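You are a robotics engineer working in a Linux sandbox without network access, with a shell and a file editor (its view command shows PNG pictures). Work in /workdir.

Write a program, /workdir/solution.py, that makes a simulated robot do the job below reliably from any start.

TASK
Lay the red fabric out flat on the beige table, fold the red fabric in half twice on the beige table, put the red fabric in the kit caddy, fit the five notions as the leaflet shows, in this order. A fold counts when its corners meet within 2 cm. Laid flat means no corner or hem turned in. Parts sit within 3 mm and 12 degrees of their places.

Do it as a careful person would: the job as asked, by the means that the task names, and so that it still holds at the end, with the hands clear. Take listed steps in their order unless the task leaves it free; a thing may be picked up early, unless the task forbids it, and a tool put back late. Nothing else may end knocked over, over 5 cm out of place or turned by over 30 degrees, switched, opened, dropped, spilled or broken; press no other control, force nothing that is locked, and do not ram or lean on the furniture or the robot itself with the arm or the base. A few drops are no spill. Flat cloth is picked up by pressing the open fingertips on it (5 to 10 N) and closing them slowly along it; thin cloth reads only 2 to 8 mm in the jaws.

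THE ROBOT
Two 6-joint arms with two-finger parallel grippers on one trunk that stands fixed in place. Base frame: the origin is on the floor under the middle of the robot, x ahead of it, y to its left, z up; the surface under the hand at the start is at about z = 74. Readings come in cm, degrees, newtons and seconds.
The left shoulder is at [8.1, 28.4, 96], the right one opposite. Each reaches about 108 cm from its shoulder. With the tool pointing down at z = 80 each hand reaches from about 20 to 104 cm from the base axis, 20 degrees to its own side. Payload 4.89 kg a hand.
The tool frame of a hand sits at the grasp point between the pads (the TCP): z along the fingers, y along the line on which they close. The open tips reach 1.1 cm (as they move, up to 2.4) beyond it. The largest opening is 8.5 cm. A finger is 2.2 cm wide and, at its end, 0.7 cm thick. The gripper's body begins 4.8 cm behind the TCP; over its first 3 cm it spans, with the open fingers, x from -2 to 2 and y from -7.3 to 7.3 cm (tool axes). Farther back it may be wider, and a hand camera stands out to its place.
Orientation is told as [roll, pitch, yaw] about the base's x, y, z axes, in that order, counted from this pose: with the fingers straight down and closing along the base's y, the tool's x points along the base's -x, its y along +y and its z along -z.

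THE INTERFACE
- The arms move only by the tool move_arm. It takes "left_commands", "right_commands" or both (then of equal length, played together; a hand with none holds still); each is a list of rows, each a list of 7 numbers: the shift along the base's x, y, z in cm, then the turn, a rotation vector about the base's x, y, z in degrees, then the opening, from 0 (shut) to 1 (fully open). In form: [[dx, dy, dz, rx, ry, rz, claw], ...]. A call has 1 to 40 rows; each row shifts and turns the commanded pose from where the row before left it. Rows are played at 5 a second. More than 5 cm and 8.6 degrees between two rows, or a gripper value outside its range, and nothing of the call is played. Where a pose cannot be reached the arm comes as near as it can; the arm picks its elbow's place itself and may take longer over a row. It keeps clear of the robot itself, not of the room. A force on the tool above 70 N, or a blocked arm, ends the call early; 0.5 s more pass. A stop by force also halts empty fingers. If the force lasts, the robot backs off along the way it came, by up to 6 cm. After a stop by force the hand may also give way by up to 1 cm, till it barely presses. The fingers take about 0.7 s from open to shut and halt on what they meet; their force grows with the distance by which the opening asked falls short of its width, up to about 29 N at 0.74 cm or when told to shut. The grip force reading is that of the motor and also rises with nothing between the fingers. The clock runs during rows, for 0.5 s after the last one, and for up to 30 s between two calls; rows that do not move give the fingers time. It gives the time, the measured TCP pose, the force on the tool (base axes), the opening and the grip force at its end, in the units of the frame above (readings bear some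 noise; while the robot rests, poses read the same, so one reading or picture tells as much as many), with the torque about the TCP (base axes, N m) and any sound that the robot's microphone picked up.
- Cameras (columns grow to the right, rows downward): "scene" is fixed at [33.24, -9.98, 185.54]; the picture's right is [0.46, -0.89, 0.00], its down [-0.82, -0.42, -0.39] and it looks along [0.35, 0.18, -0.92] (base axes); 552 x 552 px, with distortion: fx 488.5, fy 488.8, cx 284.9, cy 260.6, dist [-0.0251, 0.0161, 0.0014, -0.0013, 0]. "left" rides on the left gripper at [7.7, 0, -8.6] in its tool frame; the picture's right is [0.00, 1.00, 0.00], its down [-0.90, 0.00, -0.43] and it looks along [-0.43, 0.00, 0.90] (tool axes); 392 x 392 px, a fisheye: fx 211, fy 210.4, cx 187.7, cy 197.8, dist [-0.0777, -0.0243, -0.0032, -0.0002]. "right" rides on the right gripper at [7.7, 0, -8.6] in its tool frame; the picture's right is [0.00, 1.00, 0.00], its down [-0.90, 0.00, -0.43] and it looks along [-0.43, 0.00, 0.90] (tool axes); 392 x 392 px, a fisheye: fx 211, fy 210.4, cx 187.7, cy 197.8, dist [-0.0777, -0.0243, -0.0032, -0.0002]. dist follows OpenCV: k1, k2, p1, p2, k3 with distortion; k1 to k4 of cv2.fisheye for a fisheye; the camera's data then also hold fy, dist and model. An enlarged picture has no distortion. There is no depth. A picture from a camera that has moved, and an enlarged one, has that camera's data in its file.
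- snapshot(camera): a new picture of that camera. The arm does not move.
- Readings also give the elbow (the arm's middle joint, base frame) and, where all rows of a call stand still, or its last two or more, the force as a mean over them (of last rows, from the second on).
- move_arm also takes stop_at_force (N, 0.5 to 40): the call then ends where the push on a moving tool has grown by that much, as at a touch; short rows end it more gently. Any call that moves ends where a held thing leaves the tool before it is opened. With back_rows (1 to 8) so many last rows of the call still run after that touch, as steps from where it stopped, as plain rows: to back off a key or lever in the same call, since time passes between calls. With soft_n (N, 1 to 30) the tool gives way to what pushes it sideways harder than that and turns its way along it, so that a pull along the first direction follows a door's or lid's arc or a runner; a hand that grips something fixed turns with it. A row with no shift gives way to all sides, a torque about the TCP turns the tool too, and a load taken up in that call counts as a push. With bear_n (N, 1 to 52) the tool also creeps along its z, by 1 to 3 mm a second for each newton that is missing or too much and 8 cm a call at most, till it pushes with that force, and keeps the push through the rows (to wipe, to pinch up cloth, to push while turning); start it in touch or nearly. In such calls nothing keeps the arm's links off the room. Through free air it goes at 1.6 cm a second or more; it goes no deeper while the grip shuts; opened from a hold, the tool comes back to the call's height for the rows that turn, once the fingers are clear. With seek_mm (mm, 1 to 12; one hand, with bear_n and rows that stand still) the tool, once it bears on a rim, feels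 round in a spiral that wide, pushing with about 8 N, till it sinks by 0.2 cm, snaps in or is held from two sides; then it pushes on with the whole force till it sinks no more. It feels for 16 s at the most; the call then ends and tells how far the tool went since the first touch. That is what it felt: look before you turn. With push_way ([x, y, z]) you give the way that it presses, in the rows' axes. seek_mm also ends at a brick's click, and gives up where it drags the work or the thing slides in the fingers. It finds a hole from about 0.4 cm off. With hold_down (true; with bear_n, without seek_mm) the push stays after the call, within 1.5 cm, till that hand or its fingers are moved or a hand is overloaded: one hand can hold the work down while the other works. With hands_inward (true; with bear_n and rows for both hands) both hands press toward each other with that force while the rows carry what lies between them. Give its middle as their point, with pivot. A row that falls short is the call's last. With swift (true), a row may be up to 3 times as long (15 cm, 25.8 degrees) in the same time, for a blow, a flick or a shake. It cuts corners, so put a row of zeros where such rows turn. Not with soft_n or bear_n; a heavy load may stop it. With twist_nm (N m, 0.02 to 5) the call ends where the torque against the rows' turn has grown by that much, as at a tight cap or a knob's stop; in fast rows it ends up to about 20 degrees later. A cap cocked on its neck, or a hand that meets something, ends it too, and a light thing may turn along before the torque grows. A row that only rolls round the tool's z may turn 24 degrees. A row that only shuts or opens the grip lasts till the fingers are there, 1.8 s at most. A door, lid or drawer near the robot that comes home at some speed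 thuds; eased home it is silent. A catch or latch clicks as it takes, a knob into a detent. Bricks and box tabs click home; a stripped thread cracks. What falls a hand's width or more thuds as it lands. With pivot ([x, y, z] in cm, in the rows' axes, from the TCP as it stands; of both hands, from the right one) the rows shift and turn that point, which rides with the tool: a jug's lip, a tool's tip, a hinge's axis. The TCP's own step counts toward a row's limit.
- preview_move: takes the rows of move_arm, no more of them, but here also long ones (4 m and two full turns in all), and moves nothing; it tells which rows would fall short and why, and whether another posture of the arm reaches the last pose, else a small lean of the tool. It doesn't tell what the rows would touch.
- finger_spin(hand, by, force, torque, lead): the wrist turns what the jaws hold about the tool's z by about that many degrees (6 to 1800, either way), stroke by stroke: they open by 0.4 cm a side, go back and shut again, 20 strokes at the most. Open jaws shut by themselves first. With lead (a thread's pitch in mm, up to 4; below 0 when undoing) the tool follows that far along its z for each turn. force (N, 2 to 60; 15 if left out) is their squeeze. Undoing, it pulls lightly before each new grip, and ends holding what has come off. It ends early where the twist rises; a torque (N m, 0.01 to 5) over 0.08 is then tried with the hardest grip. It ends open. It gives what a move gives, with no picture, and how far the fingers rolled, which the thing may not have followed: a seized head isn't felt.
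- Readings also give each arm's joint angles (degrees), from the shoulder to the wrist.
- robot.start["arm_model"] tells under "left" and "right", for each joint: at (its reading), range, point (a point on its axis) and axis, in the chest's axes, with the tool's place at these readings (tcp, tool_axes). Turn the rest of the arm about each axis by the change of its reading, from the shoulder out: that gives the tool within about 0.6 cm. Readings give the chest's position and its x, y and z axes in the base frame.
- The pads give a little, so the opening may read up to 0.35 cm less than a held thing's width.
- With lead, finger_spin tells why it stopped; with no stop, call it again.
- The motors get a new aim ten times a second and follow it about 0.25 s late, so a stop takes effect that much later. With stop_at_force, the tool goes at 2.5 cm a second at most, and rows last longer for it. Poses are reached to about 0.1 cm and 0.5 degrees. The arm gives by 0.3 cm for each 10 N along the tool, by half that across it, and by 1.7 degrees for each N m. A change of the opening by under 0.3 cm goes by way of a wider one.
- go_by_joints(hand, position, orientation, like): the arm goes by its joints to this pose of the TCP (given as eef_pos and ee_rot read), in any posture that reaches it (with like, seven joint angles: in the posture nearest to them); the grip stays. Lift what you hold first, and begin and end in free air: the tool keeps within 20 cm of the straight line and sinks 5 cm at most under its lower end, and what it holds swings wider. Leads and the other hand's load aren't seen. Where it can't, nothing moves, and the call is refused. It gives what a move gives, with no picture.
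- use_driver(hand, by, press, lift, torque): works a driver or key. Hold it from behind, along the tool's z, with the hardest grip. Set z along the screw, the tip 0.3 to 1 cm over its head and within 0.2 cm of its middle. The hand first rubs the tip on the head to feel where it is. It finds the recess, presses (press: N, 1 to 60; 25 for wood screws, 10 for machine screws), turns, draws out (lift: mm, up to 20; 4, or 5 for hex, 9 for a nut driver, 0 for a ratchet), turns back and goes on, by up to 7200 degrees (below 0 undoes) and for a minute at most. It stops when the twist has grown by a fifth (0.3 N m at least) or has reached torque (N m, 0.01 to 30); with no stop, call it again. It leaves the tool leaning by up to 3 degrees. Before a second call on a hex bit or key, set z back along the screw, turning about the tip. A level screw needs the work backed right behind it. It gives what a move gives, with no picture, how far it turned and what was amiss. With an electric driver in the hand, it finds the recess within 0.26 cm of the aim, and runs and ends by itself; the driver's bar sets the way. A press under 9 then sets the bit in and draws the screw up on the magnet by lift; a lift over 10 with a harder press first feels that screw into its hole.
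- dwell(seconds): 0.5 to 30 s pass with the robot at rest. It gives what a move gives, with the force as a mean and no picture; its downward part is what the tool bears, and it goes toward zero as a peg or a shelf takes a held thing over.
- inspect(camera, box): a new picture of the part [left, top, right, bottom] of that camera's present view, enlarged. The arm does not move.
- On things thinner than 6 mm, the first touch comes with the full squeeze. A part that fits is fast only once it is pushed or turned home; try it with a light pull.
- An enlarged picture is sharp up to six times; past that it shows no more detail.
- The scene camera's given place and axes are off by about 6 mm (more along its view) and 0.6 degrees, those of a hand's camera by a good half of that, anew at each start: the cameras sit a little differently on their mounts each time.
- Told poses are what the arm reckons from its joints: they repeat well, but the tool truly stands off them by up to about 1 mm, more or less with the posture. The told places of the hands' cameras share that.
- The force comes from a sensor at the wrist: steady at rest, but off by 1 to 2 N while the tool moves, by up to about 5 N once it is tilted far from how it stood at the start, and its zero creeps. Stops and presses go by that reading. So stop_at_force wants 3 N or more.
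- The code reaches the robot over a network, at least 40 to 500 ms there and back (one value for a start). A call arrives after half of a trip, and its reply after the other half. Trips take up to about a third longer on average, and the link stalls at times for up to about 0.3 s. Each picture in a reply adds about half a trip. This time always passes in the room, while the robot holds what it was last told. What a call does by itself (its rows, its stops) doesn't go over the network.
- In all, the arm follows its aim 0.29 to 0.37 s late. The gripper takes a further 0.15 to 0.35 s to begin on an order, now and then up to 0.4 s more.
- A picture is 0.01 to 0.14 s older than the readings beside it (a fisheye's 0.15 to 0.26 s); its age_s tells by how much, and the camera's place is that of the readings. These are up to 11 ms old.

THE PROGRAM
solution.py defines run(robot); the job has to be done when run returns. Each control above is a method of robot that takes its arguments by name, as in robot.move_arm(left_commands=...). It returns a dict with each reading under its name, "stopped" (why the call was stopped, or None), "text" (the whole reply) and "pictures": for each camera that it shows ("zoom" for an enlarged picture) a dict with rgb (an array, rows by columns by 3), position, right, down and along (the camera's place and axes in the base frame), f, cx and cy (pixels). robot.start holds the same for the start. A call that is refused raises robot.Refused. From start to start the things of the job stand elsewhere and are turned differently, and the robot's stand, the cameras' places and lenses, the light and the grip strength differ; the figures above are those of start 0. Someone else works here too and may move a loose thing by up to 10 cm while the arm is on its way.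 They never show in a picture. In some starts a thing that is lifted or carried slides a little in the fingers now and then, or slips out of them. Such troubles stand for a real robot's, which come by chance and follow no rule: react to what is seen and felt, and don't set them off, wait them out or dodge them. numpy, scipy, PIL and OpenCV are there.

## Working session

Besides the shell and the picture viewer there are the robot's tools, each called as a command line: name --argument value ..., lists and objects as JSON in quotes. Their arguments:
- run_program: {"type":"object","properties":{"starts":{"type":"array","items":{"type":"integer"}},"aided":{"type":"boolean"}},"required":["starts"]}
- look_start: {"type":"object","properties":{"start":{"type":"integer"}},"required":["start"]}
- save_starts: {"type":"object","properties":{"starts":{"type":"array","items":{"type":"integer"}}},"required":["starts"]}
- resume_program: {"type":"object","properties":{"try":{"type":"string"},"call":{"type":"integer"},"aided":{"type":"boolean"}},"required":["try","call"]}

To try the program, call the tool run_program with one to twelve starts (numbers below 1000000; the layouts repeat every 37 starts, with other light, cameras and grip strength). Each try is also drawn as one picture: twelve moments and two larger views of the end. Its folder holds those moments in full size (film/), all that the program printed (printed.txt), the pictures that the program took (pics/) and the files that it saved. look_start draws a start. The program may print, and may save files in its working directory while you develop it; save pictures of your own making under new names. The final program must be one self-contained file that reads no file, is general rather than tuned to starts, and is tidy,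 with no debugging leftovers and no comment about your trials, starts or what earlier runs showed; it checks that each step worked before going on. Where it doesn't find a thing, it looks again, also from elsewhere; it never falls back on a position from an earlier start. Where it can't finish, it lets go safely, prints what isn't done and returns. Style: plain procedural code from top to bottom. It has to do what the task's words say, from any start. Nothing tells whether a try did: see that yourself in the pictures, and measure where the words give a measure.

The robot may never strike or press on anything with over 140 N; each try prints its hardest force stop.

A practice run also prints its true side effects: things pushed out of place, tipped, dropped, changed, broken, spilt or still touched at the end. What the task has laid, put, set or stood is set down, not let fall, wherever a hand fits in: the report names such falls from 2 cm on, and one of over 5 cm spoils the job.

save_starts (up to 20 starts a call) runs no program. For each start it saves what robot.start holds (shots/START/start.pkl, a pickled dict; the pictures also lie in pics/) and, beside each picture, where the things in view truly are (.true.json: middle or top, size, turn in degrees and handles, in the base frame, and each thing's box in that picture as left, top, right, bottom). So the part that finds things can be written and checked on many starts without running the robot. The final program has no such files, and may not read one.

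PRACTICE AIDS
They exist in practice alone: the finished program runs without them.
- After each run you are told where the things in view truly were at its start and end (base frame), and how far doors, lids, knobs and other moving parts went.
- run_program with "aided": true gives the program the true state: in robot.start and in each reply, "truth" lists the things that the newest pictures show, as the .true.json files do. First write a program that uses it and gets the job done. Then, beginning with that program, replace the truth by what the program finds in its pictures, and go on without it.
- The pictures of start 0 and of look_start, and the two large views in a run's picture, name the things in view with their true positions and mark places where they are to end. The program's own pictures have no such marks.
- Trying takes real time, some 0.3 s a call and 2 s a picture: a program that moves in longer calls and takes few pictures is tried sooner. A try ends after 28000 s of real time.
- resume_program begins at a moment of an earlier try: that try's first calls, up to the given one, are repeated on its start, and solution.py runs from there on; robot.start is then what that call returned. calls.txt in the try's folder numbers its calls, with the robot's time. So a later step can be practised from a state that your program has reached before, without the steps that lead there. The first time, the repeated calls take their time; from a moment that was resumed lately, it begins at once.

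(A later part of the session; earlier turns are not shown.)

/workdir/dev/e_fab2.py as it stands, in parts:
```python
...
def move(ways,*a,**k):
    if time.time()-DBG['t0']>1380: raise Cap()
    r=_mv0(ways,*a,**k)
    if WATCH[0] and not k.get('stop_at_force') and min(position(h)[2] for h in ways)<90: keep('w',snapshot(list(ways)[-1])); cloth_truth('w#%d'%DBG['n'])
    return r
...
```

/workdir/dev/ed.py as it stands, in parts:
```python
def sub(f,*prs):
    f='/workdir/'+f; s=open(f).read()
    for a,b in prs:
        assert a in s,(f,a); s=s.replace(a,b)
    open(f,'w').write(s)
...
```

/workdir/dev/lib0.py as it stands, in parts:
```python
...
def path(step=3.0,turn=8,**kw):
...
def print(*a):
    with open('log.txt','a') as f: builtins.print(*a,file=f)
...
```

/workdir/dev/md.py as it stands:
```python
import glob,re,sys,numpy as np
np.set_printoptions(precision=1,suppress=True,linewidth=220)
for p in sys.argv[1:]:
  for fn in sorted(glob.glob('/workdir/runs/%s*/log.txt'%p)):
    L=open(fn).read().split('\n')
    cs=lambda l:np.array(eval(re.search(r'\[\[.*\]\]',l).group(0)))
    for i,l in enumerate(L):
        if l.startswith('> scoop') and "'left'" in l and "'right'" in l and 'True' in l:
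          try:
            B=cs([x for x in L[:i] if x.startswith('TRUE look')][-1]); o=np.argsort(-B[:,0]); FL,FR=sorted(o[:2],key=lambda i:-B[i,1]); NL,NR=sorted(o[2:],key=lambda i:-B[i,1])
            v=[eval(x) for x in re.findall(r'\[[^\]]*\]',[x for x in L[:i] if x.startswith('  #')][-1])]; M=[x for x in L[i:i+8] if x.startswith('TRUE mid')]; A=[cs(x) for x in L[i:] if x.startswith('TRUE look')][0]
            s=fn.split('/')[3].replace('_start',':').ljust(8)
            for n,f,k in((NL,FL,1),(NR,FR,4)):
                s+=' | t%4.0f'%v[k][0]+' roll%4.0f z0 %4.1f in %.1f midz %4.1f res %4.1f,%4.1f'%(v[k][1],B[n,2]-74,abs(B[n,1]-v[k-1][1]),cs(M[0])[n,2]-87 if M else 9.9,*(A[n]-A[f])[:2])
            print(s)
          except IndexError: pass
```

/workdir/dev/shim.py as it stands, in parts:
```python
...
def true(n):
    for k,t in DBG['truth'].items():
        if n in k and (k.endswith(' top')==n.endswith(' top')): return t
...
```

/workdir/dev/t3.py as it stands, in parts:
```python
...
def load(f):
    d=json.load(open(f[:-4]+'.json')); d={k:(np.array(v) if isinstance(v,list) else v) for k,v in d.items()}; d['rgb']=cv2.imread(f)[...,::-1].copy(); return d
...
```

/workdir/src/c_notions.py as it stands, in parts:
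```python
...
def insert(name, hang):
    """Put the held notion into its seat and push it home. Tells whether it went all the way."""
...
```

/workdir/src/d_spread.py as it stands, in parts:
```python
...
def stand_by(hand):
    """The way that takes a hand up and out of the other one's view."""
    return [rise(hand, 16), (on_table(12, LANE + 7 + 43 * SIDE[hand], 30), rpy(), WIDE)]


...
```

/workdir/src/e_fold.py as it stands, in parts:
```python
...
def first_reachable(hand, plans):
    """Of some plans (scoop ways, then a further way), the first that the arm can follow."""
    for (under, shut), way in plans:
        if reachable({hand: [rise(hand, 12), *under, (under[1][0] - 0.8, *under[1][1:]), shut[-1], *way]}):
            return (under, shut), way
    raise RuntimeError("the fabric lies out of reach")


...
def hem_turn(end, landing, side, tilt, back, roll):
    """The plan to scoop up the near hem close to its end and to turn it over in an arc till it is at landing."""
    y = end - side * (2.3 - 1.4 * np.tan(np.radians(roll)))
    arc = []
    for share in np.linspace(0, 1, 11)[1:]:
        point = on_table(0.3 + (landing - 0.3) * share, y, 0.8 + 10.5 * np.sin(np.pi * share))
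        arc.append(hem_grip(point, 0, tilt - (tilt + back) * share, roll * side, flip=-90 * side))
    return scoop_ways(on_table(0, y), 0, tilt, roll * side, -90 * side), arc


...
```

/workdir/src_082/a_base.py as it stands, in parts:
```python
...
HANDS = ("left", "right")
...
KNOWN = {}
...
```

```bash
cd /workdir; grep -n "preview" runs/084_start20/log.txt | head -22 | cut -c1-230; grep -n "TRUE look" runs/084_start20/log.txt | cut -c1-140 | head -8; python3 dev/sm.py 084 | cut -c1-400
```

```text
187:  preview right hand would fall short: row 4, 5, 6, 7, 8, 9, 10, 11, 12, 13, 14 (row 4: the arm would meet the robot's body; short by 3.8 cm and 10.0 degrees; another posture of th
188:  preview right hand would fall short: row 4, 5, 6, 7, 8, 9, 10, 11, 12, 13, 14 (row 4: the arm would meet the robot's body; short by 4.4 cm and 12.0 degrees; another posture of th
189:  preview right hand would fall short: row 4, 5, 6, 7, 8, 9, 10, 11, 12, 13, 14 (row 4: the arm would meet the robot's body; short by 2.2 cm and 7.0 degrees; another posture of the
190:  preview right hand would fall short: row 4, 5, 6, 7, 8, 9, 10, 11, 12, 13, 14 (row 4: the arm would meet the robot's body; short by 4.2 cm and 11.0 degrees; another posture of th
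191:  preview right hand would fall short: row 5, 6, 7, 8, 9, 10, 11, 12, 13, 14 (row 5: the arm would meet the robot's body; short by 7.7 cm and 26.0 degrees; another posture of the a
192:  preview right hand would fall short: row 4, 5, 6, 7, 8, 9, 10, 11, 12, 13 (row 4: the arm would meet the robot's body; short by 2.8 cm and 7.0 degrees; another posture of the arm
193:  preview right hand would fall short: row 4, 5, 6, 7, 8, 9, 10, 11, 12, 13, 14 (row 4: the arm would meet the robot's body; short by 1.9 cm and 5.0 degrees; another posture of the
194:  preview right hand would fall short: row 4, 5, 6, 7, 8, 9, 10, 11, 12, 13, 14 (row 4: the arm would meet the robot's body; short by 2.4 cm and 7.0 degrees; another posture of the
195:  preview right hand would fall short: row 5, 6, 7, 8, 9, 10, 11, 12, 13, 14 (row 5: the arm would meet the robot's body; short by 9.0 cm and 26.0 degrees; another posture of the a
196:  preview right hand would fall short: row 4, 5, 6, 7, 8, 9, 10, 11, 12, 13, 14 (row 4: the arm would meet the robot's body; short by 2.2 cm and 6.0 degrees; another posture of the
197:  preview right hand would fall short: row 5, 6, 7, 8, 9, 10, 11, 12, 13 (row 5: the arm would meet the robot's body; short by 6.1 cm and 20.0 degrees; another posture of the arm r
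198:  preview right hand would fall short: row 5, 6, 7, 11, 12 (row 5: the arm would meet the robot's body; short by 8.9 cm and 23.0 degrees; another posture of the arm reaches the las
199:  preview right hand would fall short: row 5, 6, 7, 8, 9, 10, 11, 12, 13 (row 5: the arm would meet the robot's body; short by 7.9 cm and 22.0 degrees; another posture of the arm r
200:  preview right hand would fall short: row 4, 5, 6, 7, 8, 9, 10, 11, 12 (row 4: the arm would meet the robot's body; short by 8.3 cm and 22.0 degrees; another posture of the arm re
201:  preview right hand would fall short: row 5, 6, 7, 8, 9, 10, 11, 12, 13 (row 5: the arm would meet the robot's body; short by 6.5 cm and 19.0 degrees; another posture of the arm r
202:  preview right hand would fall short: row 5, 6, 7, 8, 9, 10, 11, 12, 13 (row 5: the arm would meet the robot's body; short by 7.9 cm and 21.0 degrees; another posture of the arm r
203:  preview right hand would fall short: row 5, 6, 7, 8, 9, 10, 11, 12, 13 (row 5: the arm would meet the robot's body; short by 3.8 cm and 12.0 degrees; another posture of the arm r
204:  preview right hand would fall short: row 11 (row 11: the arm would meet the robot's body; short by 1.5 cm and 0.0 degrees; another posture of the arm reaches the last pose)
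273:  preview right hand would fall short: row 4, 5, 6, 7, 8, 9, 10, 11, 12, 13, 14 (row 4: the arm would meet the robot's body; short by 3.9 cm and 11.0 degrees; another posture of th
274:  preview right hand would fall short: row 4, 5, 6, 7, 8, 9, 10, 11, 12, 13, 14 (row 4: the arm would meet the robot's body; short by 4.7 cm and 13.0 degrees; another posture of th
275:  preview right hand would fall short: row 4, 5, 6, 7, 8, 9, 10, 11, 12, 13, 14 (row 4: the arm would meet the robot's body; short by 2.3 cm and 7.0 degrees; another posture of the
276:  preview right hand would fall short: row 4, 5, 6, 7, 8, 9, 10, 11, 12, 13, 14 (row 4: the arm would meet the robot's body; short by 4.4 cm and 12.0 degrees; another posture of th
19:TRUE look#47 area 304 [[63.0, -24.6, 74.1], [63.0, -8.6, 77.0], [58.2, -21.0, 79.0], [46.9, -27.3, 74.1]] 30:16.3 21:13.4 32:13.8 01:16.3
63:TRUE look#104 area 303 [[63.0, -24.6, 74.1], [63.0, -8.6, 77.0], [58.2, -21.0, 79.0], [46.9, -27.3, 74.1]] 30:16.3 21:13.4 32:13.8 01:16.
106:TRUE look#143 area 835 [[51.2, -44.0, 74.1], [68.5, -2.4, 74.8], [43.4, -14.2, 74.1], [67.1, -52.6, 75.4]] 30:18.1 21:27.7 32:45.1 01:45
110:TRUE look#148 area 833 [[51.2, -44.0, 74.1], [68.5, -2.4, 74.8], [43.4, -14.2, 74.1], [67.1, -52.6, 75.4]] 30:18.1 21:27.7 32:45.1 01:45
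130:TRUE look#166 area 1139 [[58.6, -52.0, 74.1], [64.2, -6.7, 74.2], [35.9, -4.1, 76.0], [36.9, -46.5, 66.0]] 30:23.8 21:28.5 32:43.6 01:45
136:TRUE look#173 area 1092 [[58.6, -52.0, 74.1], [64.4, -6.8, 74.2], [35.0, -4.5, 74.9], [36.9, -46.5, 66.0]] 30:23.8 21:29.5 32:43.0 01:45
147:TRUE look#185 area 1336 [[71.0, -44.2, 74.1], [70.8, 1.5, 74.2], [41.1, 1.1, 74.7], [41.5, -43.9, 74.1]] 30:29.5 21:29.7 32:45.0 01:45.7
169:TRUE look#208 area 1332 [[71.0, -44.2, 74.1], [70.7, 1.3, 74.2], [41.1, 1.1, 74.5], [41.6, -43.8, 74.1]] 30:29.4 21:29.6 32:44.9 01:45.5
120:PCD49CD49-PH42
     FLAT@464  size[46.25, 28.93]
     FLAT@593 S d-0.4[-0.2,-0.1] d-0.1[-0.3,-0.0] [-0.6,-0.3][0.98,[-0.1,-0.8]] [-0.4,0.2][0.98,[0.0,0.6]]S [-0.1,-0.8][0.99,[-0.6,-0.8]]S real1383
128:PCD49CD49-PH41
     FLAT@356 S d0.2[0.0,-0.0] d-0.4[-0.1,-0.5] [-1.1,-0.3][0.98,[-0.1,-0.5]] [-0.9,0.4][0.96,[-0.2,0.3]]S [-0.5,-0.5][0.99,[-0.4,-0.5]]S [0.6,0.6][0.98,[0.7,0.6]] real1131
149:PCD49CD49-PH42UUPPH42
     FLAT@685 S d-0.2[-0.0,-0.0] d0.1[-0.0,0.3] [-1.2,-0.4][0.91,[-1.4,-0.5]] [-0.5,0.3][0.96,[-0.1,0.6]]S real1401
153:PCD49CD49-PH41
     FLAT@415 S d-0.2[-0.2,0.1] d-0.5[-0.5,-0.0] [-1.2,-0.2][0.98,[-0.6,-0.5]] [-1.0,0.4][0.98,[-0.4,0.6]]S [-0.2,-0.5][0.99,[-0.4,-0.3]]S [0.2,0.4][0.97,[0.7,0.4]] real1158
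20:PCD48CD49-PH43
     FLAT@469 ppp
     FLAT@654 ppp
     FLAT@827 ppp real1380
21:PCD49CD49XPPH40PPH0CD49XPpPH36CD49XPPH40 real1382
22:PCD49CD49XPPH40
     FLAT@377 S d-0.9[-0.9,0.0] d0.3[-0.0,0.1] [-0.3,-0.2][0.98,[-0.0,-0.4]] [-0.3,0.4][0.99,[0.1,0.5]]S size[25.16, 17.97]PPCD0CD47 real1394
23:PCD49CD49-PH42
     FLAT@365 S d-0.3[-0.3,0.0] d-0.2[-0.1,-0.3] [-1.1,-0.3][0.98,[-0.4,-0.5]] [-0.7,0.3][0.98,[-0.2,0.2]]S [-0.3,-0.7][0.98,[-0.6,-0.7]]S [0.1,0.8][0.99,[0.5,0.8]] real1104
24:PCD49CD49-PH43
     FLAT@370 S d-0.3[-0.3,0.4] d-0.4[-0.2,0.4] [-0.3,-0.4][0.97,[0.4,-0.0]] [-0.5,0.2][0.94,[-1.7,3.1]]S [-0.3,-1.0][0.96,[-0.6,-0.9]]SPPCD49 real1384
26:PCD49CD49-PH43
     FLAT@422 S d-0.3[-0.3,0.1] d0.0[-0.1,0.4] [-0.6,-0.5][0.94,[-0.0,-0.5]] [-0.7,0.3][0.96,[-0.3,0.6]]S [-0.1,-0.9][0.99,[0.1,-0.8]]S [0.0,0.9][0.97,[0.3,1.3]] real1224
28:PCD49CD49-PH41PPH39
     FLAT@598 S d-0.0[0.1,-0.6] d-0.2[-0.8,-0.7] None[0.73,[-0.6,-1.3]] REJPC real1382
30:PCD49CD49-PH41
     FLAT@366 S d0.1[0.0,0.3] d-0.5[-0.4,-0.2] [-0.4,-0.3][0.97,[0.0,-0.0]] [-0.6,0.2][0.95,[-0.6,2.1]]S [-0.1,-0.6][0.98,[-0.6,-0.5]]S [0.1,0.6][0.98,[0.2,0.7]] real1115
```

```bash
cd /workdir; cat src/a_base.py | sed -n 95,262p; cat dev/shim.py | head -80
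```

```text
            given = (given if isinstance(given, tuple) else (given,)) + (None,) * 3
            goal = [old if new is None else new for old, new in zip(now[hand], given)]
            first, last = (np.array([*pose[0], *tilt_and_yaw(hand, pose[1])]) for pose in (now[hand], goal))
            legs[hand] = first, last, goal[2]
            change = last - first
            needed = max(length(change[:3]) / step, (length(change[3:5]) + abs(change[5])) / turn)
            count = max(count, int(np.ceil(needed - 1e-6)))
        for hand, (first, last, gap) in legs.items():
            for between in np.linspace(first, last, count + 1)[1:]:
                turned = Rotation.from_rotvec([*between[3:5], 0], degrees=True) * rpy(yaw=between[5])
                twist = (turned * now[hand][1].inv()).as_rotvec(degrees=True)
                rows[hand].append([*(between[:3] - now[hand][0]), *twist, gap / WIDE])
                now[hand] = (between[:3], turned, gap)
                poses[hand].append(now[hand])
    return rows, poses


def as_commands(rows):
    return {hand + "_commands": np.array(rows[hand][:40], float).tolist() for hand in rows}


def reachable(ways):
    rows, _ = rows_through(ways, step=20, turn=40)
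    return "would fall short" not in KNOWN["robot"].preview_move(**as_commands(rows))["text"]


def move(ways, step=4.5, turn=8, rest=0, **options):
    """Move hands together through waypoints: a place, or a tuple (place, orientation, gap).

    What a waypoint leaves out stays as it is. Tells whether a touch that was asked for ended the move.
    """
    longest = max(map(len, ways.values()))
    ways = {hand: list(way) + [()] * (longest - len(way) + rest) for hand, way in ways.items()}
    while any(ways.values()):
        rows, poses = rows_through(ways, step, turn)
        reply = KNOWN["readings"] = KNOWN["robot"].move_arm(**as_commands(rows), **options)
        cut = re.search(r"stopped in row (\d+)", reply["text"])
        done = int(cut.group(1)) if cut else 40
        for hand in ways:
            KNOWN["gap"][hand] = poses[hand][:done][-1][2]
        if "out of reach" in reply["text"]:
            raise RuntimeError("a pose is out of reach")
        if reply["stopped"] and "left the tool" not in reply["text"]:
            if "stop_at_force" in options:
                return True
            raise RuntimeError("an arm met something")
        ways = {hand: poses[hand][done:] for hand in poses}
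    return False


def move_exactly(hand, place, turned, gap=None, step=4.5):
    move({hand: [(place, turned, gap)]}, step, rest=1)
    for _ in range(3):
        askew = np.degrees((turned * orientation(hand).inv()).magnitude())
        if length(position(hand) - place) < 0.07 and askew < 0.4:
            return
        move({hand: [(place, turned)]}, rest=1)


def outward(hand, place):
    """The angle at which a place lies from that arm's root."""
    return angle_of([place[0] - 6, place[1] - 42 * SIDE[hand]])


def hover(hand, place, turned):
    """Take the open hand to a pose for looking; where that is too far, look from nearer by."""
    toward = outward(hand, place)
    for back in (0, 2, 4, 7, 10, 14):
        ways = {hand: [(place - [*(back * heading(toward)), 0], lean(toward, 2 * back, 0) * turned, WIDE)]}
        if reachable(ways):
            break
    move(ways, rest=2)


# ---------------------------------------------------------------- cameras

def project(picture, points):
    """Pixels (column, row) at which a picture shows these points."""
    x, y, z = np.moveaxis((np.asarray(points, float) - picture["position"]) @ picture["axes"], -1, 0)
    if picture.get("model") == "fisheye":
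        radius = np.hypot(x, y) + 1e-9
        off_axis = np.minimum(np.arctan2(radius, z), 1.4)
        scale = off_axis * np.polyval([*picture["dist"][::-1], 1], off_axis ** 2) / radius
    else:
        scale = 1 / np.maximum(z, 1e-3)
    return np.stack([picture["f"] * x * scale + picture["cx"],
                     picture.get("fy", picture["f"]) * y * scale + picture["cy"]], -1)


def mounted(picture, mount):
    """The picture with its camera's told place corrected by a shift and turn in the camera's axes."""
    told = picture.get("told", picture["position"])
    axes = np.column_stack([picture["right"], picture["down"], picture["along"]])
    turn = Rotation.from_rotvec(mount[3:], degrees=True).as_matrix()
    return dict(picture, told=told, position=told + axes @ mount[:3], axes=axes @ turn)


def note_cameras(start):
    """Remember how each hand's camera sits on its tool, and its colour cast."""
    for hand in HANDS:
        KNOWN["mount"][hand] = np.zeros(6)
        picture = mounted(start["pictures"][hand], np.zeros(6))
        to_tool = orientation(hand).inv().as_matrix()
        KNOWN["lens"][hand] = dict(picture, axes=to_tool @ picture["axes"],
                                   position=to_tool @ (picture["position"] - position(hand)))
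        pixels = picture["rgb"].reshape(-1, 3).astype(float)
        top, bottom = pixels.max(1), pixels.min(1)
        grey = pixels[(top > 60) & (top < 240) & (bottom > 0.7 * top)]
        KNOWN["cast"][hand] = np.median(grey / grey.mean(1, keepdims=True), 0)


def develop(hand, picture):
    balanced = (picture["rgb"] / KNOWN["cast"][hand]).astype(np.float32)
    return dict(mounted(picture, KNOWN["mount"][hand]), colour=balanced)


def snapshot(hand):
    return develop(hand, KNOWN["robot"].snapshot(camera=hand)["pictures"][hand])


def close_up(hand, middle, half):
    """An enlarged picture of the box that reaches by half (x, y, z) to each side of middle."""
    box = middle + np.array(half) * [[x, y, z] for x in (-1, 0, 1) for y in (-1, 0, 1) for z in (-1, 1)]
    lens = KNOWN["lens"][hand]
    pixels = project(lens, orientation(hand).inv().apply(box - position(hand)))
    size = len(lens["rgb"])
    reach = int(np.clip(np.ptp(pixels, axis=0).max() / 2, size / 12, 0.38 * size))
    column, row = np.clip((pixels.min(0) + pixels.max(0)) / 2, reach, size - reach).astype(int).tolist()
    reply = KNOWN["robot"].inspect(camera=hand, box=[column - reach, row - reach, column + reach, row + reach])
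    return develop(hand, reply["pictures"]["zoom"])


def in_view(picture, points):
    """Which of the points a picture shows, leaving out the part that the hand's own fingers can hide."""
    pixels = project(picture, points)
    x, y, z = np.moveaxis((points - picture["position"]) @ picture["axes"], -1, 0)
    framed = np.all((pixels > 1) & (pixels < len(picture["rgb"]) - 2), -1)
    return framed & (y < 0.2 * z) & (np.hypot(x, y) < 1.9 * z)


def sample(picture, values, points):
    """The values of an image that belongs to the picture, at a 2-d array of points in the room."""
    pixels = project(picture, points).astype(np.float32)
    return cv2.remap(values.astype(np.float32), pixels[..., 0], pixels[..., 1], cv2.INTER_LINEAR)


def crossing(sightings):
    """The point nearest to the lines of sight given as pairs of a picture and a point that it shows."""
    matrix, total = 0, 0
    for picture, point in sightings:
        way = point - picture["position"]
        across = np.eye(3) - np.outer(way, way) / (way @ way)
        matrix, total = matrix + across, total + across @ point
    return np.linalg.solve(matrix, total)


def grid(low, high, height, cell):
    """Points of a level rectangle: rows run along x, columns along y."""
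    x, y = np.meshgrid(np.arange(low[0], high[0], cell), np.arange(low[1], high[1], cell), indexing="ij")
    return np.stack([x, y, np.full_like(x, TABLE + height)], -1)


def begin(robot):
    KNOWN.update(robot=robot, readings=robot.start, mount={}, lens={}, cast={})
    KNOWN.update(places={}, lying={}, fitted=[], heap=[], unseen=0)
    KNOWN["gap"] = {hand: min(opening(hand), WIDE) for hand in HANDS}
    note_cameras(robot.start)


# ---- development shim
import time, pickle, builtins
DBG={'truth':{}, 't0':time.time(),'n':0,'pics':[]}
def log(*a):
    with open('log.txt','a') as f: builtins.print(*[np.round(x,2).tolist() if isinstance(x,(np.ndarray,float)) else x for x in a],file=f)
class Spy:
    def __init__(s,r): s.r=r; s.start=r.start; s.Refused=r.Refused; s.note(r.start)
    def note(s,r):
        for t in r.get('truth') or []: DBG['truth'][t['name']+('' if 'centre' in t else ' top')]=t
    def __getattr__(s,n):
        def call(**k):
            r=getattr(s.r,n)(**k); s.note(r); DBG['n']+=1
            if n=='move_arm':
                ex=[l[:150] for l in r['text'].split('\n') if not l.startswith(('left_','right_','chest','time_s','left joints','right joints'))]
                log('  #%d t=%.0f'%(DBG['n'],r['time_s']),*['%s%d %s %s F%s o%.2f'%(h[0],len(k[h+'_commands']),r[h+'_eef_pos'],r[h+'_ee_rot'],r[h+'_contact_force'],r[h+'_opening']) for h in HANDS if h+'_commands' in k],*ex)
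            if n=='preview_move' and 'fall short' in r['text']: log('  preview',r['text'][:170].replace('\n',' | '))
            for p in (r.get('pictures') or {}).values():
                p['truth']=dict(DBG['truth']); p['call']=DBG['n']; p['hand']=k.get('camera')
            return r
        return call
def true(n):
    for k,t in DBG['truth'].items():
        if n in k and (k.endswith(' top')==n.endswith(' top')): return t
def keep(tag,pic,**more):
    q={k:v for k,v in pic.items() if k!='colour'}; q.update(more,tag=tag,cast=KNOWN['cast'].get(pic.get('hand')),known={k:KNOWN.get(k) for k in('table','caddy')})
    pickle.dump(q,open('k%03d_%s.pkl'%(pic.get('call',0),tag),'wb')); return pic
def cloth_truth(tag='',hand=None):
    if hand:
        if not DBG['truth']: return
        KNOWN['robot'].snapshot(camera=hand); C=np.array(true('red fabric')['own_corners']); d=np.linalg.norm(C-position(hand)+[0,0,2.4],axis=1); log(tag,'corner',d.argmin(),d.min()); return
    t=true('red fabric')
    if t:
        C=np.array(t['own_corners']); log('TRUE',tag,t['own_corners'],' '.join('%d%d:%.1f'%(i,j,np.linalg.norm(C[i]-C[j])) for i,j in((3,0),(2,1),(3,2),(0,1),(3,1),(0,2))),t['lies_open'],t['top_z'])
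        return C

_run=run
def run(robot):
    import traceback
    try:
        spy=Spy(robot)
        if len(spy.start.get('pictures') or {})<3: spy.start=dict(spy.start,pictures={h:spy.snapshot(camera=h)['pictures'][h] for h in HANDS})
        begin(spy); experiment(KNOWN['robot'])
    except Exception: log(traceback.format_exc()); builtins.print('EXC')
    log('real',time.time()-DBG['t0'],'sim',KNOWN['readings']['time_s'])
_fo=fabric_outline
def fabric_outline(picture,*a,**k):
    line=_fo(picture,*a,**k); keep('fab',picture,line=line); cloth_truth('look#%d area %.0f'%(DBG['n'],area_of(line) if line is not None else 0)); return line
_lt=lowest_tip
def lowest_tip(p,a,t):
    keep('low',p,axis=a,toward=t); r=_lt(p,a,t); DBG.setdefault('lt',[]).append((p,*r)); cloth_truth('hang#%d'%DBG['n']); return r
def _cl(r,h):
    v=DBG['lt'][-2:]; C=np.array(true('red fabric')['own_corners']); x=crossing(q[:2] for q in v); k=np.linalg.norm(C-x,axis=1).argmin()
    return ['c%d'%k,x-C[k],[v[0][2],v[1][2]],opening(h)]
def brief(x):
    if isinstance(x,np.ndarray): return np.round(x,2).tolist() if x.size<7 else '..'
    if isinstance(x,(float,np.floating)): return round(float(x),2)
    if isinstance(x,(tuple,list)): return [brief(v) for v in x] if len(x)<5 else '..'
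    if isinstance(x,dict): return {k:brief(v) for k,v in x.items()} if len(x)<4 else '..'
    if isinstance(x,Rotation): return np.round(x.as_euler('xyz',degrees=True)).tolist()
    if isinstance(x,np.bool_): return bool(x)
    return x
def traced(name,after=None):
    f=globals()[name]
    def g(*a,**k):
        r=f(*a,**k); more=''
        try: more=brief(after(r,*a)) if after else ''
        except Exception as e: more='-'
        log('>',name,'#%d t%.0f'%(DBG['n'],KNOWN['readings']['time_s']),*[brief(x) for x in a],'->',brief(r),more); return r
    globals()[name]=g
def _size(r,line,*a):
    t=box_of(line,90)[1]; return [np.ptp(line@np.transpose([heading(t),heading(t+90)]),axis=0),box_of(line,90)[1:],area_of(line)]
def _tn(r,name,*a): t=true(name); return [r[0]-t['centre'],t['tilt']]
for n in 'pinch hang_between_hands take_hem_end sits_in_seat scoop set_aside stand_up fit_notion lies_in_tray'.split(): traced(n)
traced('has_size',_size); traced('spread_fabric',lambda r:box_of(r,0)); traced('sight_notion',lambda r,n:[*_tn(r,n),KNOWN['lying'][n]])
traced('catch_lowest_corner',_cl); traced('plan_grip'); traced('insert',lambda r,n,h:[position('left')[2]-TABLE-h,opening('left')])
traced('find_caddy',lambda r,*a:KNOWN['caddy']-[*true('kit caddy')['centre'][:2],0])
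def state():
    log('STATE',repr({k:({a:np.round(b,3).tolist() for a,b in KNOWN[k].items()} if isinstance(KNOWN[k],dict) else np.round(KNOWN[k],3).tolist()) for k in('table','caddy','mat','mount','places','cast')}))
traced('get_ready',lambda r:state())
```

```bash
cd /workdir; ls shots | tr '\n' ' '; python3 - <<'E'
import json,glob,os
out={}
for d in glob.glob('shots/*'):
    s=int(os.path.basename(d))
    for f in glob.glob(d+'/pics/*scene*.true.json'):
        t=json.load(open(f))
        L=t if isinstance(t,list) else t.get('things',t)
        for th in (L if isinstance(L,list) else L.values()):
            if 'table' in th.get('name',''):
                p=th.get('top') or th.get('middle')
                out[s%37]=(round(p[0]-43,1),round(p[1]-71.85,1))
print(sorted(out.items()))
E
```

```text
0 1 10 11 12 13 14 15 16 17 18 19 2 3 4 5 6 7 8 9 [(0, (43.5, -39.8)), (1, (38.5, -39.8)), (2, (53.5, -44.8)), (3, (43.5, -49.8)), (4, (48.5, -49.8)), (5, (53.5, -34.8)), (6, (43.5, -49.8)), (7, (53.5, -44.8)), (8, (43.5, -44.8)), (9, (38.5, -44.8)), (10, (48.5, -44.8)), (11, (48.5, -39.8)), (12, (48.5, -44.8)), (13, (38.5, -44.8)), (14, (53.5, -49.8)), (15, (48.5, -44.8)), (16, (58.5, -49.8)), (17, (53.5, -49.8)), (18, (48.5, -44.8)), (19, (43.5, -49.8))]
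```

```bash
cd /workdir; cat > dev/e.py <<'E'
def experiment(robot):
    k=int(round(robot.start['left_eef_pos'][0]*100))
    TX=globals().get('TXS')
    for tx in (38.0,43.0):
        KNOWN['table']=np.array([tx,-50.0])
        move({h:stand_by(h) for h in HANDS})
        for end in (-59,-56,-53,-50,-47,-44,-41,-38,-35,-32):
            ok=[]
            for tilt,back in ((45,20),(38,10),(30,0)):
                for roll in (0,-15,15,-30,30,-45,45):
                    if len(ok)>=3: break
                    try:
                        first_reachable('right',[hem_turn(end+50,25.4,-1,tilt,back,roll)]); ok.append((tilt,roll))
                    except RuntimeError: pass
            builtins.print(tx,end,ok)
E
python3 - <<'E'
import sys; sys.path.insert(0,'dev')
from ed import *
sub('src/e_fold.py',("y = end - side * (2.3 - 1.4 * np.tan(np.radians(roll)))","y = end - side * (2.5 - 0.6 * np.tan(np.radians(roll)))"))
E
bash dev/b.sh
```

```text
(no output)
```

run_program --starts '[20]' --aided true

```text
start 20: the program ran to its end; ended at 142 s after 396 calls; force stops 0; side effects: none; picture: runs/085_start20/film.png
truly, at the start (base frame, cm): red fabric middle [55.2, -18.9, 76.2], its own corners [[63.0, -24.6, 74.1], [63.0, -8.6, 77.0], [58.2, -21.0, 79.0], [46.9, -27.3, 74.1]], 21% lying open; beige table top [81.5, 17.0, 74.0], turned 90.0 degrees; kit caddy top [70.3, 20.0, 75.1], turned -90.0 degrees; fabric glue pen middle [41.9, 38.6, 75.0], turned -1.0 degrees; round tape measure middle [45.8, 25.8, 75.4], turned -90.0 degrees; brass thimble middle [59.0, 0.4, 75.1], turned 86.0 degrees; pincushion middle [51.4, -7.4, 76.0], turned 140.0 degrees; chalk liner middle [45.8, 17.0, 77.3], turned 114.0 degrees; black class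 mat middle [61.0, 20.0, 74.1], turned -90.0 degrees; kit caddy middle [66.2, 20.0, 76.0], turned -90.0 degrees
truly, at the end (base frame, cm): red fabric middle [55.2, -18.9, 76.2], its own corners [[63.0, -24.6, 74.1], [63.0, -8.6, 77.0], [58.2, -21.0, 79.0], [46.9, -27.3, 74.1]], 21% lying open; beige table top [81.5, 17.0, 74.0], turned 90.0 degrees; kit caddy top [70.3, 20.0, 75.1], turned -90.0 degrees; fabric glue pen middle [41.9, 38.6, 75.0], turned -1.0 degrees; round tape measure middle [45.8, 25.8, 75.4], turned -90.0 degrees; brass thimble middle [59.0, 0.4, 75.1], turned 86.0 degrees; pincushion middle [51.4, -7.4, 76.0], turned 140.0 degrees; chalk liner middle [45.8, 17.0, 77.3], turned 114.0 degrees; black class mat middle [61.0, 20.0, 74.1], turned -90.0 degrees; kit caddy middle [66.2, 20.0, 76.0], turned -90.0 degrees
38.0 -59 [(30, -15)]
38.0 -56 []
38.0 -53 []
38.0 -50 []
38.0 -47 []
38.0 -44 []
38.0 -41 [(30, 45)]
38.0 -38 [(38, 45), (30, 45)]
38.0 -35 [(45, 45), (38, 45), (30, 30)]
38.0 -32 [(45, 45), (38, 30), (38, 45)]
43.0 -59 [(38, -15), (30, -15), (30, -30)]
43.0 -56 [(30, -15), (30, -30)]
43.0 -53 [(30, -15), (30, -30), (30, 45)]
43.0 -50 [(30, -30), (30, 45)]
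43.0 -47 [(30, -30), (30, 45)]
43.0 -44 [(30, -45), (30, 45)]
43.0 -41 [(38, 45), (30, 30), (30, -45)]
43.0 -38 [(38, 30), (38, 45), (30, 30)]
43.0 -35 [(38, 30), (38, 45), (30, 15)]
43.0 -32 [(45, 45), (38, 30), (38, 45)]
```

```bash
cd /workdir; python3 dev/md.py 06 07 080 081 2>/dev/null | awk -F'|' '{print $1 $3}' | sort -k3,3n -k5,5n | cut -c1-100 | awk '$5>15'
```

```text
072:120   t -55 roll  30 z0 -0.8 in 4.0 midz -0.6 res -1.1, 2.9
072:124   t -55 roll  30 z0  0.4 in 3.8 midz  0.0 res -0.4, 0.7
072:149   t -55 roll  30 z0 -0.6 in 3.6 midz -0.3 res -0.9, 0.1
072:149   t -55 roll  30 z0 -0.8 in 3.2 midz -0.9 res -1.1, 0.9
076:120   t -55 roll  30 z0 -0.9 in 4.1 midz -2.2 res -0.6, 0.3
076:149   t -55 roll  30 z0 -0.3 in 3.6 midz  0.1 res -0.3, 0.3
074:121   t -49 roll  20 z0  0.1 in 3.9 midz  0.4 res -0.4, 0.3
076:152   t -49 roll  20 z0 -0.4 in 3.2 midz  0.6 res  0.4, 0.7
072:126   t -49 roll  21 z0 -0.6 in 3.2 midz  0.8 res -0.1, 0.6
072:152   t -49 roll  21 z0 -0.8 in 3.9 midz  0.5 res -0.1, 0.8
074:152   t -49 roll  21 z0  0.1 in 3.8 midz  0.3 res -0.6, 0.9
076:123   t -49 roll  21 z0 -0.1 in 3.5 midz  0.6 res  0.1, 0.6
076:129   t -49 roll  21 z0 -0.5 in 3.8 midz  0.4 res  0.0, 0.8
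071:114   t -48 roll  34 z0 -0.8 in 3.2 midz -1.9 res  0.9, 1.3
072:130   t -42 roll  23 z0 -0.4 in 3.5 midz -0.1 res -0.3, 1.4
072:151   t -42 roll  23 z0 -0.6 in 3.3 midz  0.9 res  0.3, 0.7
072:154   t -42 roll  23 z0 -0.7 in 4.1 midz  0.3 res -0.1,-0.2
074:130   t -42 roll  23 z0 -1.2 in 3.9 midz -0.8 res -0.1, 0.5
074:156   t -42 roll  23 z0  1.0 in 3.3 midz  0.2 res -0.6, 0.1
062:114   t -40 roll  38 z0 -0.5 in 3.3 midz  9.9 res  1.7, 1.5
066:114   t -40 roll  38 z0 -1.0 in 3.1 midz  9.9 res  0.7, 1.2
```

```bash
cd /workdir; for s in 28 30 22; do echo == $s; grep -v preview runs/084_start$s/log.txt | grep -m1 "> scoop" -B6 -A14 | grep -E "TRUE (w|mid)|^  #" | cut -c1-175; done; for s in 2{0,1,2,3,4,5,6,7,8,9} 30 31; do echo -n "$s "; grep -m1 STATE runs/082_start$s/log.txt | cut -c1-40; done
```

```text
== 28
  #315 t=637 l20 [35.22, 4.1, 80.47] [45.0, -0.2, -89.9] F[-1.0, 2.2, 1.3] o6.04 r20 [37.31, -37.0, 80.44] [-39.9, 37.9, 63.5] F[-1.0, 0.2, 0.5] o8.09
TRUE w#316 [[37.3, -38.8, 74.6], [35.9, 6.3, 73.9], [65.7, 6.0, 74.4], [66.3, -39.2, 74.2]] 30:29.0 21:29.8 32:45.2 01:45.1 31:54.7 02:53.0 0.97 75.3
  #317 t=641 l18 [39.81, 4.12, 78.18] [45.0, 0.3, -90.4] F[-1.0, 1.6, 1.0] o6.04 r18 [41.6, -37.07, 78.23] [-38.9, 37.7, 63.5] F[-1.6, 0.2, 0.6] o8.09
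TRUE w#318 [[38.6, -37.3, 77.7], [39.3, 5.2, 78.1], [65.7, 6.0, 74.4], [66.3, -39.2, 74.3]] 30:28.0 21:26.7 32:45.2 01:42.5 31:52.1 02:51.2 0.95 78.1
  #319 t=646 l15 [37.19, 4.08, 76.43] [45.0, -0.2, -89.9] F[-0.6, 2.0, 1.7] o0.19 r15 [37.65, -36.26, 76.87] [-39.3, 37.8, 63.7] F[-0.7, 0.2, 1.7] o0.15
TRUE w#320 [[37.4, -35.7, 77.3], [37.7, 4.3, 76.0], [65.4, 6.0, 74.4], [64.7, -39.7, 74.2]] 30:27.8 21:27.8 32:45.7 01:40.0 31:51.7 02:50.3 0.93 77.3
  #321 t=650 l18 [52.96, 4.11, 87.17] [6.1, 0.2, -89.9] F[0.0, 0.8, -0.5] o0.19 r18 [53.2, -36.26, 87.15] [-16.9, 43.9, 77.8] F[-0.9, -0.1, 0.5] o0.15
TRUE mid [[53.1, -35.7, 87.5], [53.1, 4.4, 86.4], [65.6, 5.8, 74.5], [65.1, -39.6, 74.2]] 30:18.3 21:17.3 32:45.4 01:40.1 31:47.2 02:45.2 0.53 87.5
TRUE mid [[53.1, -35.7, 87.6], [53.1, 4.4, 86.4], [65.6, 5.8, 74.5], [65.1, -39.6, 74.2]] 30:18.4 21:17.3 32:45.4 01:40.1 31:47.2 02:45.3 0.53 87.6
  #326 t=655 l13 [63.69, 4.12, 77.09] [-20.0, 0.1, -90.1] F[0.6, 1.3, 1.9] o0.19 r13 [63.35, -36.24, 77.36] [0.0, 44.7, 90.1] F[-1.8, 0.1, 2.1] o0.15
  #327 t=657 l4 [63.68, 4.1, 76.98] [-20.0, 0.1, -90.1] F[0.3, 1.6, 0.4] o2.11 r4 [63.35, -36.23, 77.26] [0.0, 44.7, 90.1] F[-1.1, -0.4, 0.4] o2.08
TRUE w#328 [[64.3, -35.9, 77.8], [64.3, 4.4, 75.9], [66.6, 5.4, 74.3], [65.4, -39.6, 74.2]] 30:5.3 21:3.0 32:45.0 01:40.3 31:44.0 02:41.5 0.5 77.8
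  #329 t=660 l10 [67.66, 4.15, 82.71] [-20.0, 0.0, -90.1] F[0.5, 0.8, -1.1] o2.11 r10 [67.36, -36.27, 82.99] [0.0, 44.7, 90.1] F[-0.8, -0.1, -0.1] o2.08
TRUE w#330 [[66.6, -37.4, 74.9], [65.5, 4.7, 75.4], [66.6, 5.4, 74.3], [65.4, -39.6, 74.2]] 30:2.6 21:1.7 32:45.0 01:42.1 31:44.3 02:42.8 0.5 75.9
  #331 t=664 l16 [50.58, 28.05, 103.93] [-0.2, -0.1, -0.1] F[-0.3, 0.7, 0.2] o8.49 r16 [67.33, -36.23, 89.98] [0.0, 44.7, 90.1] F[-0.7, -0.1, -0.3] o2.05
  #333 t=669 r19 [60.58, -23.84, 103.93] [0.0, 0.5, 0.1] F[-0.6, -0.5, -0.1] o8.53
  #335 t=672 r9 [50.52, -57.84, 104.01] [0.0, 0.0, 0.1] F[-0.1, 0.5, 0.0] o8.53
== 30
  #211 t=399 l20 [40.35, 13.43, 80.57] [46.0, 10.7, -79.3] F[-1.4, 2.3, 0.4] o6.04 r20 [40.21, -27.1, 80.69] [-55.1, 30.3, 54.5] F[-1.9, -0.4, 1.0] o6.04
TRUE w#212 [[71.1, -29.5, 74.1], [70.9, 16.0, 74.1], [41.2, 15.6, 73.7], [41.5, -29.6, 73.5]] 30:29.6 21:29.7 32:45.2 01:45.5 31:54.3 02:54.1 0.98 75.1
  #213 t=403 l18 [44.74, 13.21, 78.4] [46.0, 10.7, -79.3] F[-1.3, 2.8, -0.2] o6.04 r18 [44.76, -27.13, 78.37] [-54.4, 30.1, 54.8] F[-2.6, -0.8, 0.6] o6.04
TRUE w#214 [[71.1, -29.5, 74.1], [70.9, 16.0, 74.1], [42.6, 15.3, 77.3], [44.5, -27.4, 77.7]] 30:26.9 21:28.5 32:42.7 01:45.5 31:50.9 02:53.2 0.97 77.7
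  #215 t=407 l12 [42.23, 13.16, 76.5] [46.2, 10.4, -79.3] F[-0.9, 2.6, 0.5] o0.16 r12 [42.27, -26.63, 76.46] [-55.0, 29.9, 54.6] F[-1.5, -0.6, 1.0] o0.16
TRUE w#216 [[70.6, -29.7, 74.1], [70.7, 16.1, 74.1], [41.8, 14.9, 77.0], [42.9, -25.8, 75.7]] 30:28.0 21:29.1 32:40.7 01:45.8 31:50.3 02:53.2 0.97 77.0
  #217 t=411 l18 [58.13, 13.16, 87.41] [6.1, 15.0, -88.5] F[0.2, 0.1, -0.6] o0.16 r18 [58.51, -26.77, 87.2] [-8.4, 44.4, 84.1] F[-1.0, -0.3, 0.4] o0.16
TRUE mid [[70.8, -29.6, 74.1], [71.0, 16.0, 74.1], [58.1, 14.9, 88.0], [58.6, -25.9, 86.2]] 30:17.6 21:19.0 32:40.8 01:45.6 31:45.3 02:48.3 0.56 88.0
TRUE mid [[70.8, -29.6, 74.1], [71.0, 16.0, 74.1], [58.1, 14.9, 88.0], [58.6, -25.9, 86.2]] 30:17.6 21:19.0 32:40.8 01:45.6 31:45.3 02:48.3 0.56 88.0
  #222 t=415 l13 [69.2, 13.15, 77.2] [-20.6, 14.1, -95.2] F[1.0, -0.5, -0.1] o0.16 r13 [68.76, -26.71, 77.16] [27.5, 41.6, 109.0] F[0.0, 0.1, 1.0] o0.16
  #223 t=417 l4 [69.2, 13.15, 77.2] [-20.6, 14.1, -95.2] F[1.5, -1.2, -0.6] o2.08 r4 [68.75, -26.71, 77.17] [27.5, 41.6, 108.9] F[-0.2, 0.2, 0.7] o2.16
TRUE w#224 [[70.8, -29.6, 74.1], [71.1, 16.0, 74.1], [70.4, 15.0, 77.1], [68.7, -27.6, 74.2]] 30:2.9 21:3.2 32:42.7 01:45.6 31:43.7 02:44.7 0.5 77.1
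  #225 t=420 l10 [73.24, 13.18, 82.91] [-20.6, 14.1, -95.2] F[1.1, -1.1, -0.6] o2.08 r10 [72.8, -26.77, 82.86] [27.5, 41.6, 108.9] F[0.3, 0.5, 0.2] o2.16
TRUE w#226 [[70.8, -29.6, 74.1], [71.1, 16.0, 74.1], [71.2, 15.6, 74.2], [69.7, -27.2, 74.2]] 30:2.6 21:0.4 32:42.8 01:45.6 31:43.2 02:45.2 0.5 75.7
  #227 t=425 l17 [55.7, 43.18, 103.91] [-0.3, -0.1, 0.0] F[0.3, 0.1, -0.7] o8.52 r17 [72.79, -26.72, 90.05] [27.5, 41.6, 109.0] F[0.4, 0.2, 0.9] o2.16
  #229 t=430 r21 [65.72, -8.89, 103.92] [0.0, 0.3, 0.2] F[0.2, -0.2, 0.1] o8.48
  #231 t=433 r9 [55.71, -42.92, 103.9] [0.1, -0.3, -0.2] F[0.0, 0.0, 0.2] o8.48
== 22
  #224 t=412 l20 [40.25, 8.46, 80.68] [46.0, 10.5, -79.5] F[0.5, 1.1, 0.7] o5.95 r20 [40.94, -32.25, 80.69] [-42.1, 23.1, 70.1] F[-0.3, -0.9, 1.4] o7.01
TRUE w#225 [[41.4, -34.5, 74.0], [41.7, 10.6, 73.3], [71.1, 10.7, 74.1], [71.0, -34.5, 74.1]] 30:29.6 21:29.4 32:45.2 01:45.1 31:53.8 02:54.1 1.0 74.5
  #226 t=416 l18 [44.63, 8.43, 78.35] [46.0, 10.5, -79.1] F[-0.2, 1.7, 0.4] o5.95 r18 [45.43, -32.3, 78.47] [-42.1, 23.1, 70.6] F[-0.5, -1.1, 1.2] o7.01
TRUE w#227 [[42.6, -34.1, 76.9], [42.6, 9.8, 76.8], [71.1, 10.7, 74.1], [71.1, -34.5, 74.1]] 30:28.6 21:28.6 32:45.2 01:43.9 31:52.7 02:53.2 0.99 77.0
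  #228 t=420 l13 [42.04, 8.27, 76.53] [46.1, 10.4, -79.4] F[0.8, 1.4, 0.7] o0.26 r13 [42.25, -31.96, 76.8] [-42.2, 23.6, 70.3] F[0.0, -0.9, 1.6] o0.16
TRUE w#229 [[42.3, -33.7, 76.8], [42.5, 8.9, 76.1], [70.3, 11.0, 74.1], [70.9, -34.4, 74.1]] 30:28.7 21:28.0 32:45.4 01:42.6 31:51.8 02:52.8 0.97 76.8
  #230 t=424 l18 [58.71, 8.3, 87.42] [5.9, 14.9, -88.4] F[-0.2, -0.7, -0.2] o0.26 r18 [58.05, -31.87, 87.35] [-10.6, 29.6, 84.5] F[-0.2, -1.5, 0.5] o0.16
TRUE mid [[58.1, -33.6, 87.3], [58.7, 8.9, 86.9], [70.5, 10.9, 74.1], [70.9, -34.4, 74.1]] 30:18.4 21:17.5 32:45.3 01:42.5 31:46.8 02:48.0 0.55 87.3
TRUE mid [[58.1, -33.6, 87.3], [58.7, 8.9, 86.9], [70.5, 10.9, 74.1], [70.9, -34.4, 74.1]] 30:18.4 21:17.5 32:45.3 01:42.5 31:46.8 02:48.0 0.55 87.3
  #235 t=428 l13 [68.5, 8.27, 77.2] [-20.3, 14.2, -95.2] F[-0.3, -1.6, 0.9] o0.26 r13 [69.05, -31.91, 77.37] [11.3, 29.3, 95.6] F[-0.6, -1.2, 0.9] o0.16
  #236 t=430 l4 [68.5, 8.25, 77.2] [-20.2, 14.2, -95.2] F[-0.1, -1.4, 0.2] o2.11 r4 [69.05, -31.91, 77.36] [11.3, 29.3, 95.6] F[-0.6, -1.7, 0.7] o2.08
TRUE w#237 [[69.9, -33.7, 76.9], [68.3, 9.2, 76.9], [70.5, 10.9, 74.1], [71.4, -34.3, 74.1]] 30:3.2 21:3.9 32:45.2 01:42.9 31:43.7 02:44.7 0.51 76.9
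  #238 t=433 l10 [72.55, 8.26, 82.89] [-20.2, 14.2, -95.2] F[-0.7, -1.3, -0.7] o2.11 r10 [73.05, -31.91, 83.06] [11.3, 29.3, 95.6] F[-1.0, -1.7, 0.2] o2.08
TRUE w#239 [[71.2, -33.8, 75.1], [70.3, 9.8, 74.8], [70.5, 10.9, 74.1], [71.4, -34.3, 74.1]] 30:1.1 21:1.3 32:45.2 01:43.6 31:44.1 02:44.7 0.51 75.8
  #240 t=437 l17 [55.59, 38.09, 104.0] [-0.3, 0.0, 0.0] F[-0.2, -0.1, -0.2] o8.48 r17 [73.07, -31.89, 90.02] [11.3, 29.3, 95.6] F[-0.3, -1.4, 0.7] o2.08
  #242 t=442 r18 [65.52, -13.85, 103.92] [0.0, 0.2, 0.3] F[0.2, -0.2, 0.2] o8.51
  #244 t=444 r9 [55.61, -47.87, 104.08] [0.4, -0.1, -0.1] F[0.3, 0.4, 0.4] o8.51
20 STATE {'table': [38.519, -54.85], 'caddy
21 STATE {'table': [43.519, -39.939], 'cadd
22 STATE {'table': [43.577, -39.795], 'cadd
23 STATE {'table': [53.652, -39.812], 'cadd
24 STATE {'table': [43.48, -44.846], 'caddy
25 STATE {'table': [48.431, -45.085], 'cadd
26 STATE {'table': [58.487, -50.038], 'cadd
27 STATE {'table': [48.497, -35.06], 'caddy
28 STATE {'table': [38.507, -50.037], 'cadd
29 STATE {'table': [43.505, -34.991], 'cadd
30 STATE {'table': [43.619, -34.978], 'cadd
31 STATE {'table': [43.42, -54.91], 'caddy'
```

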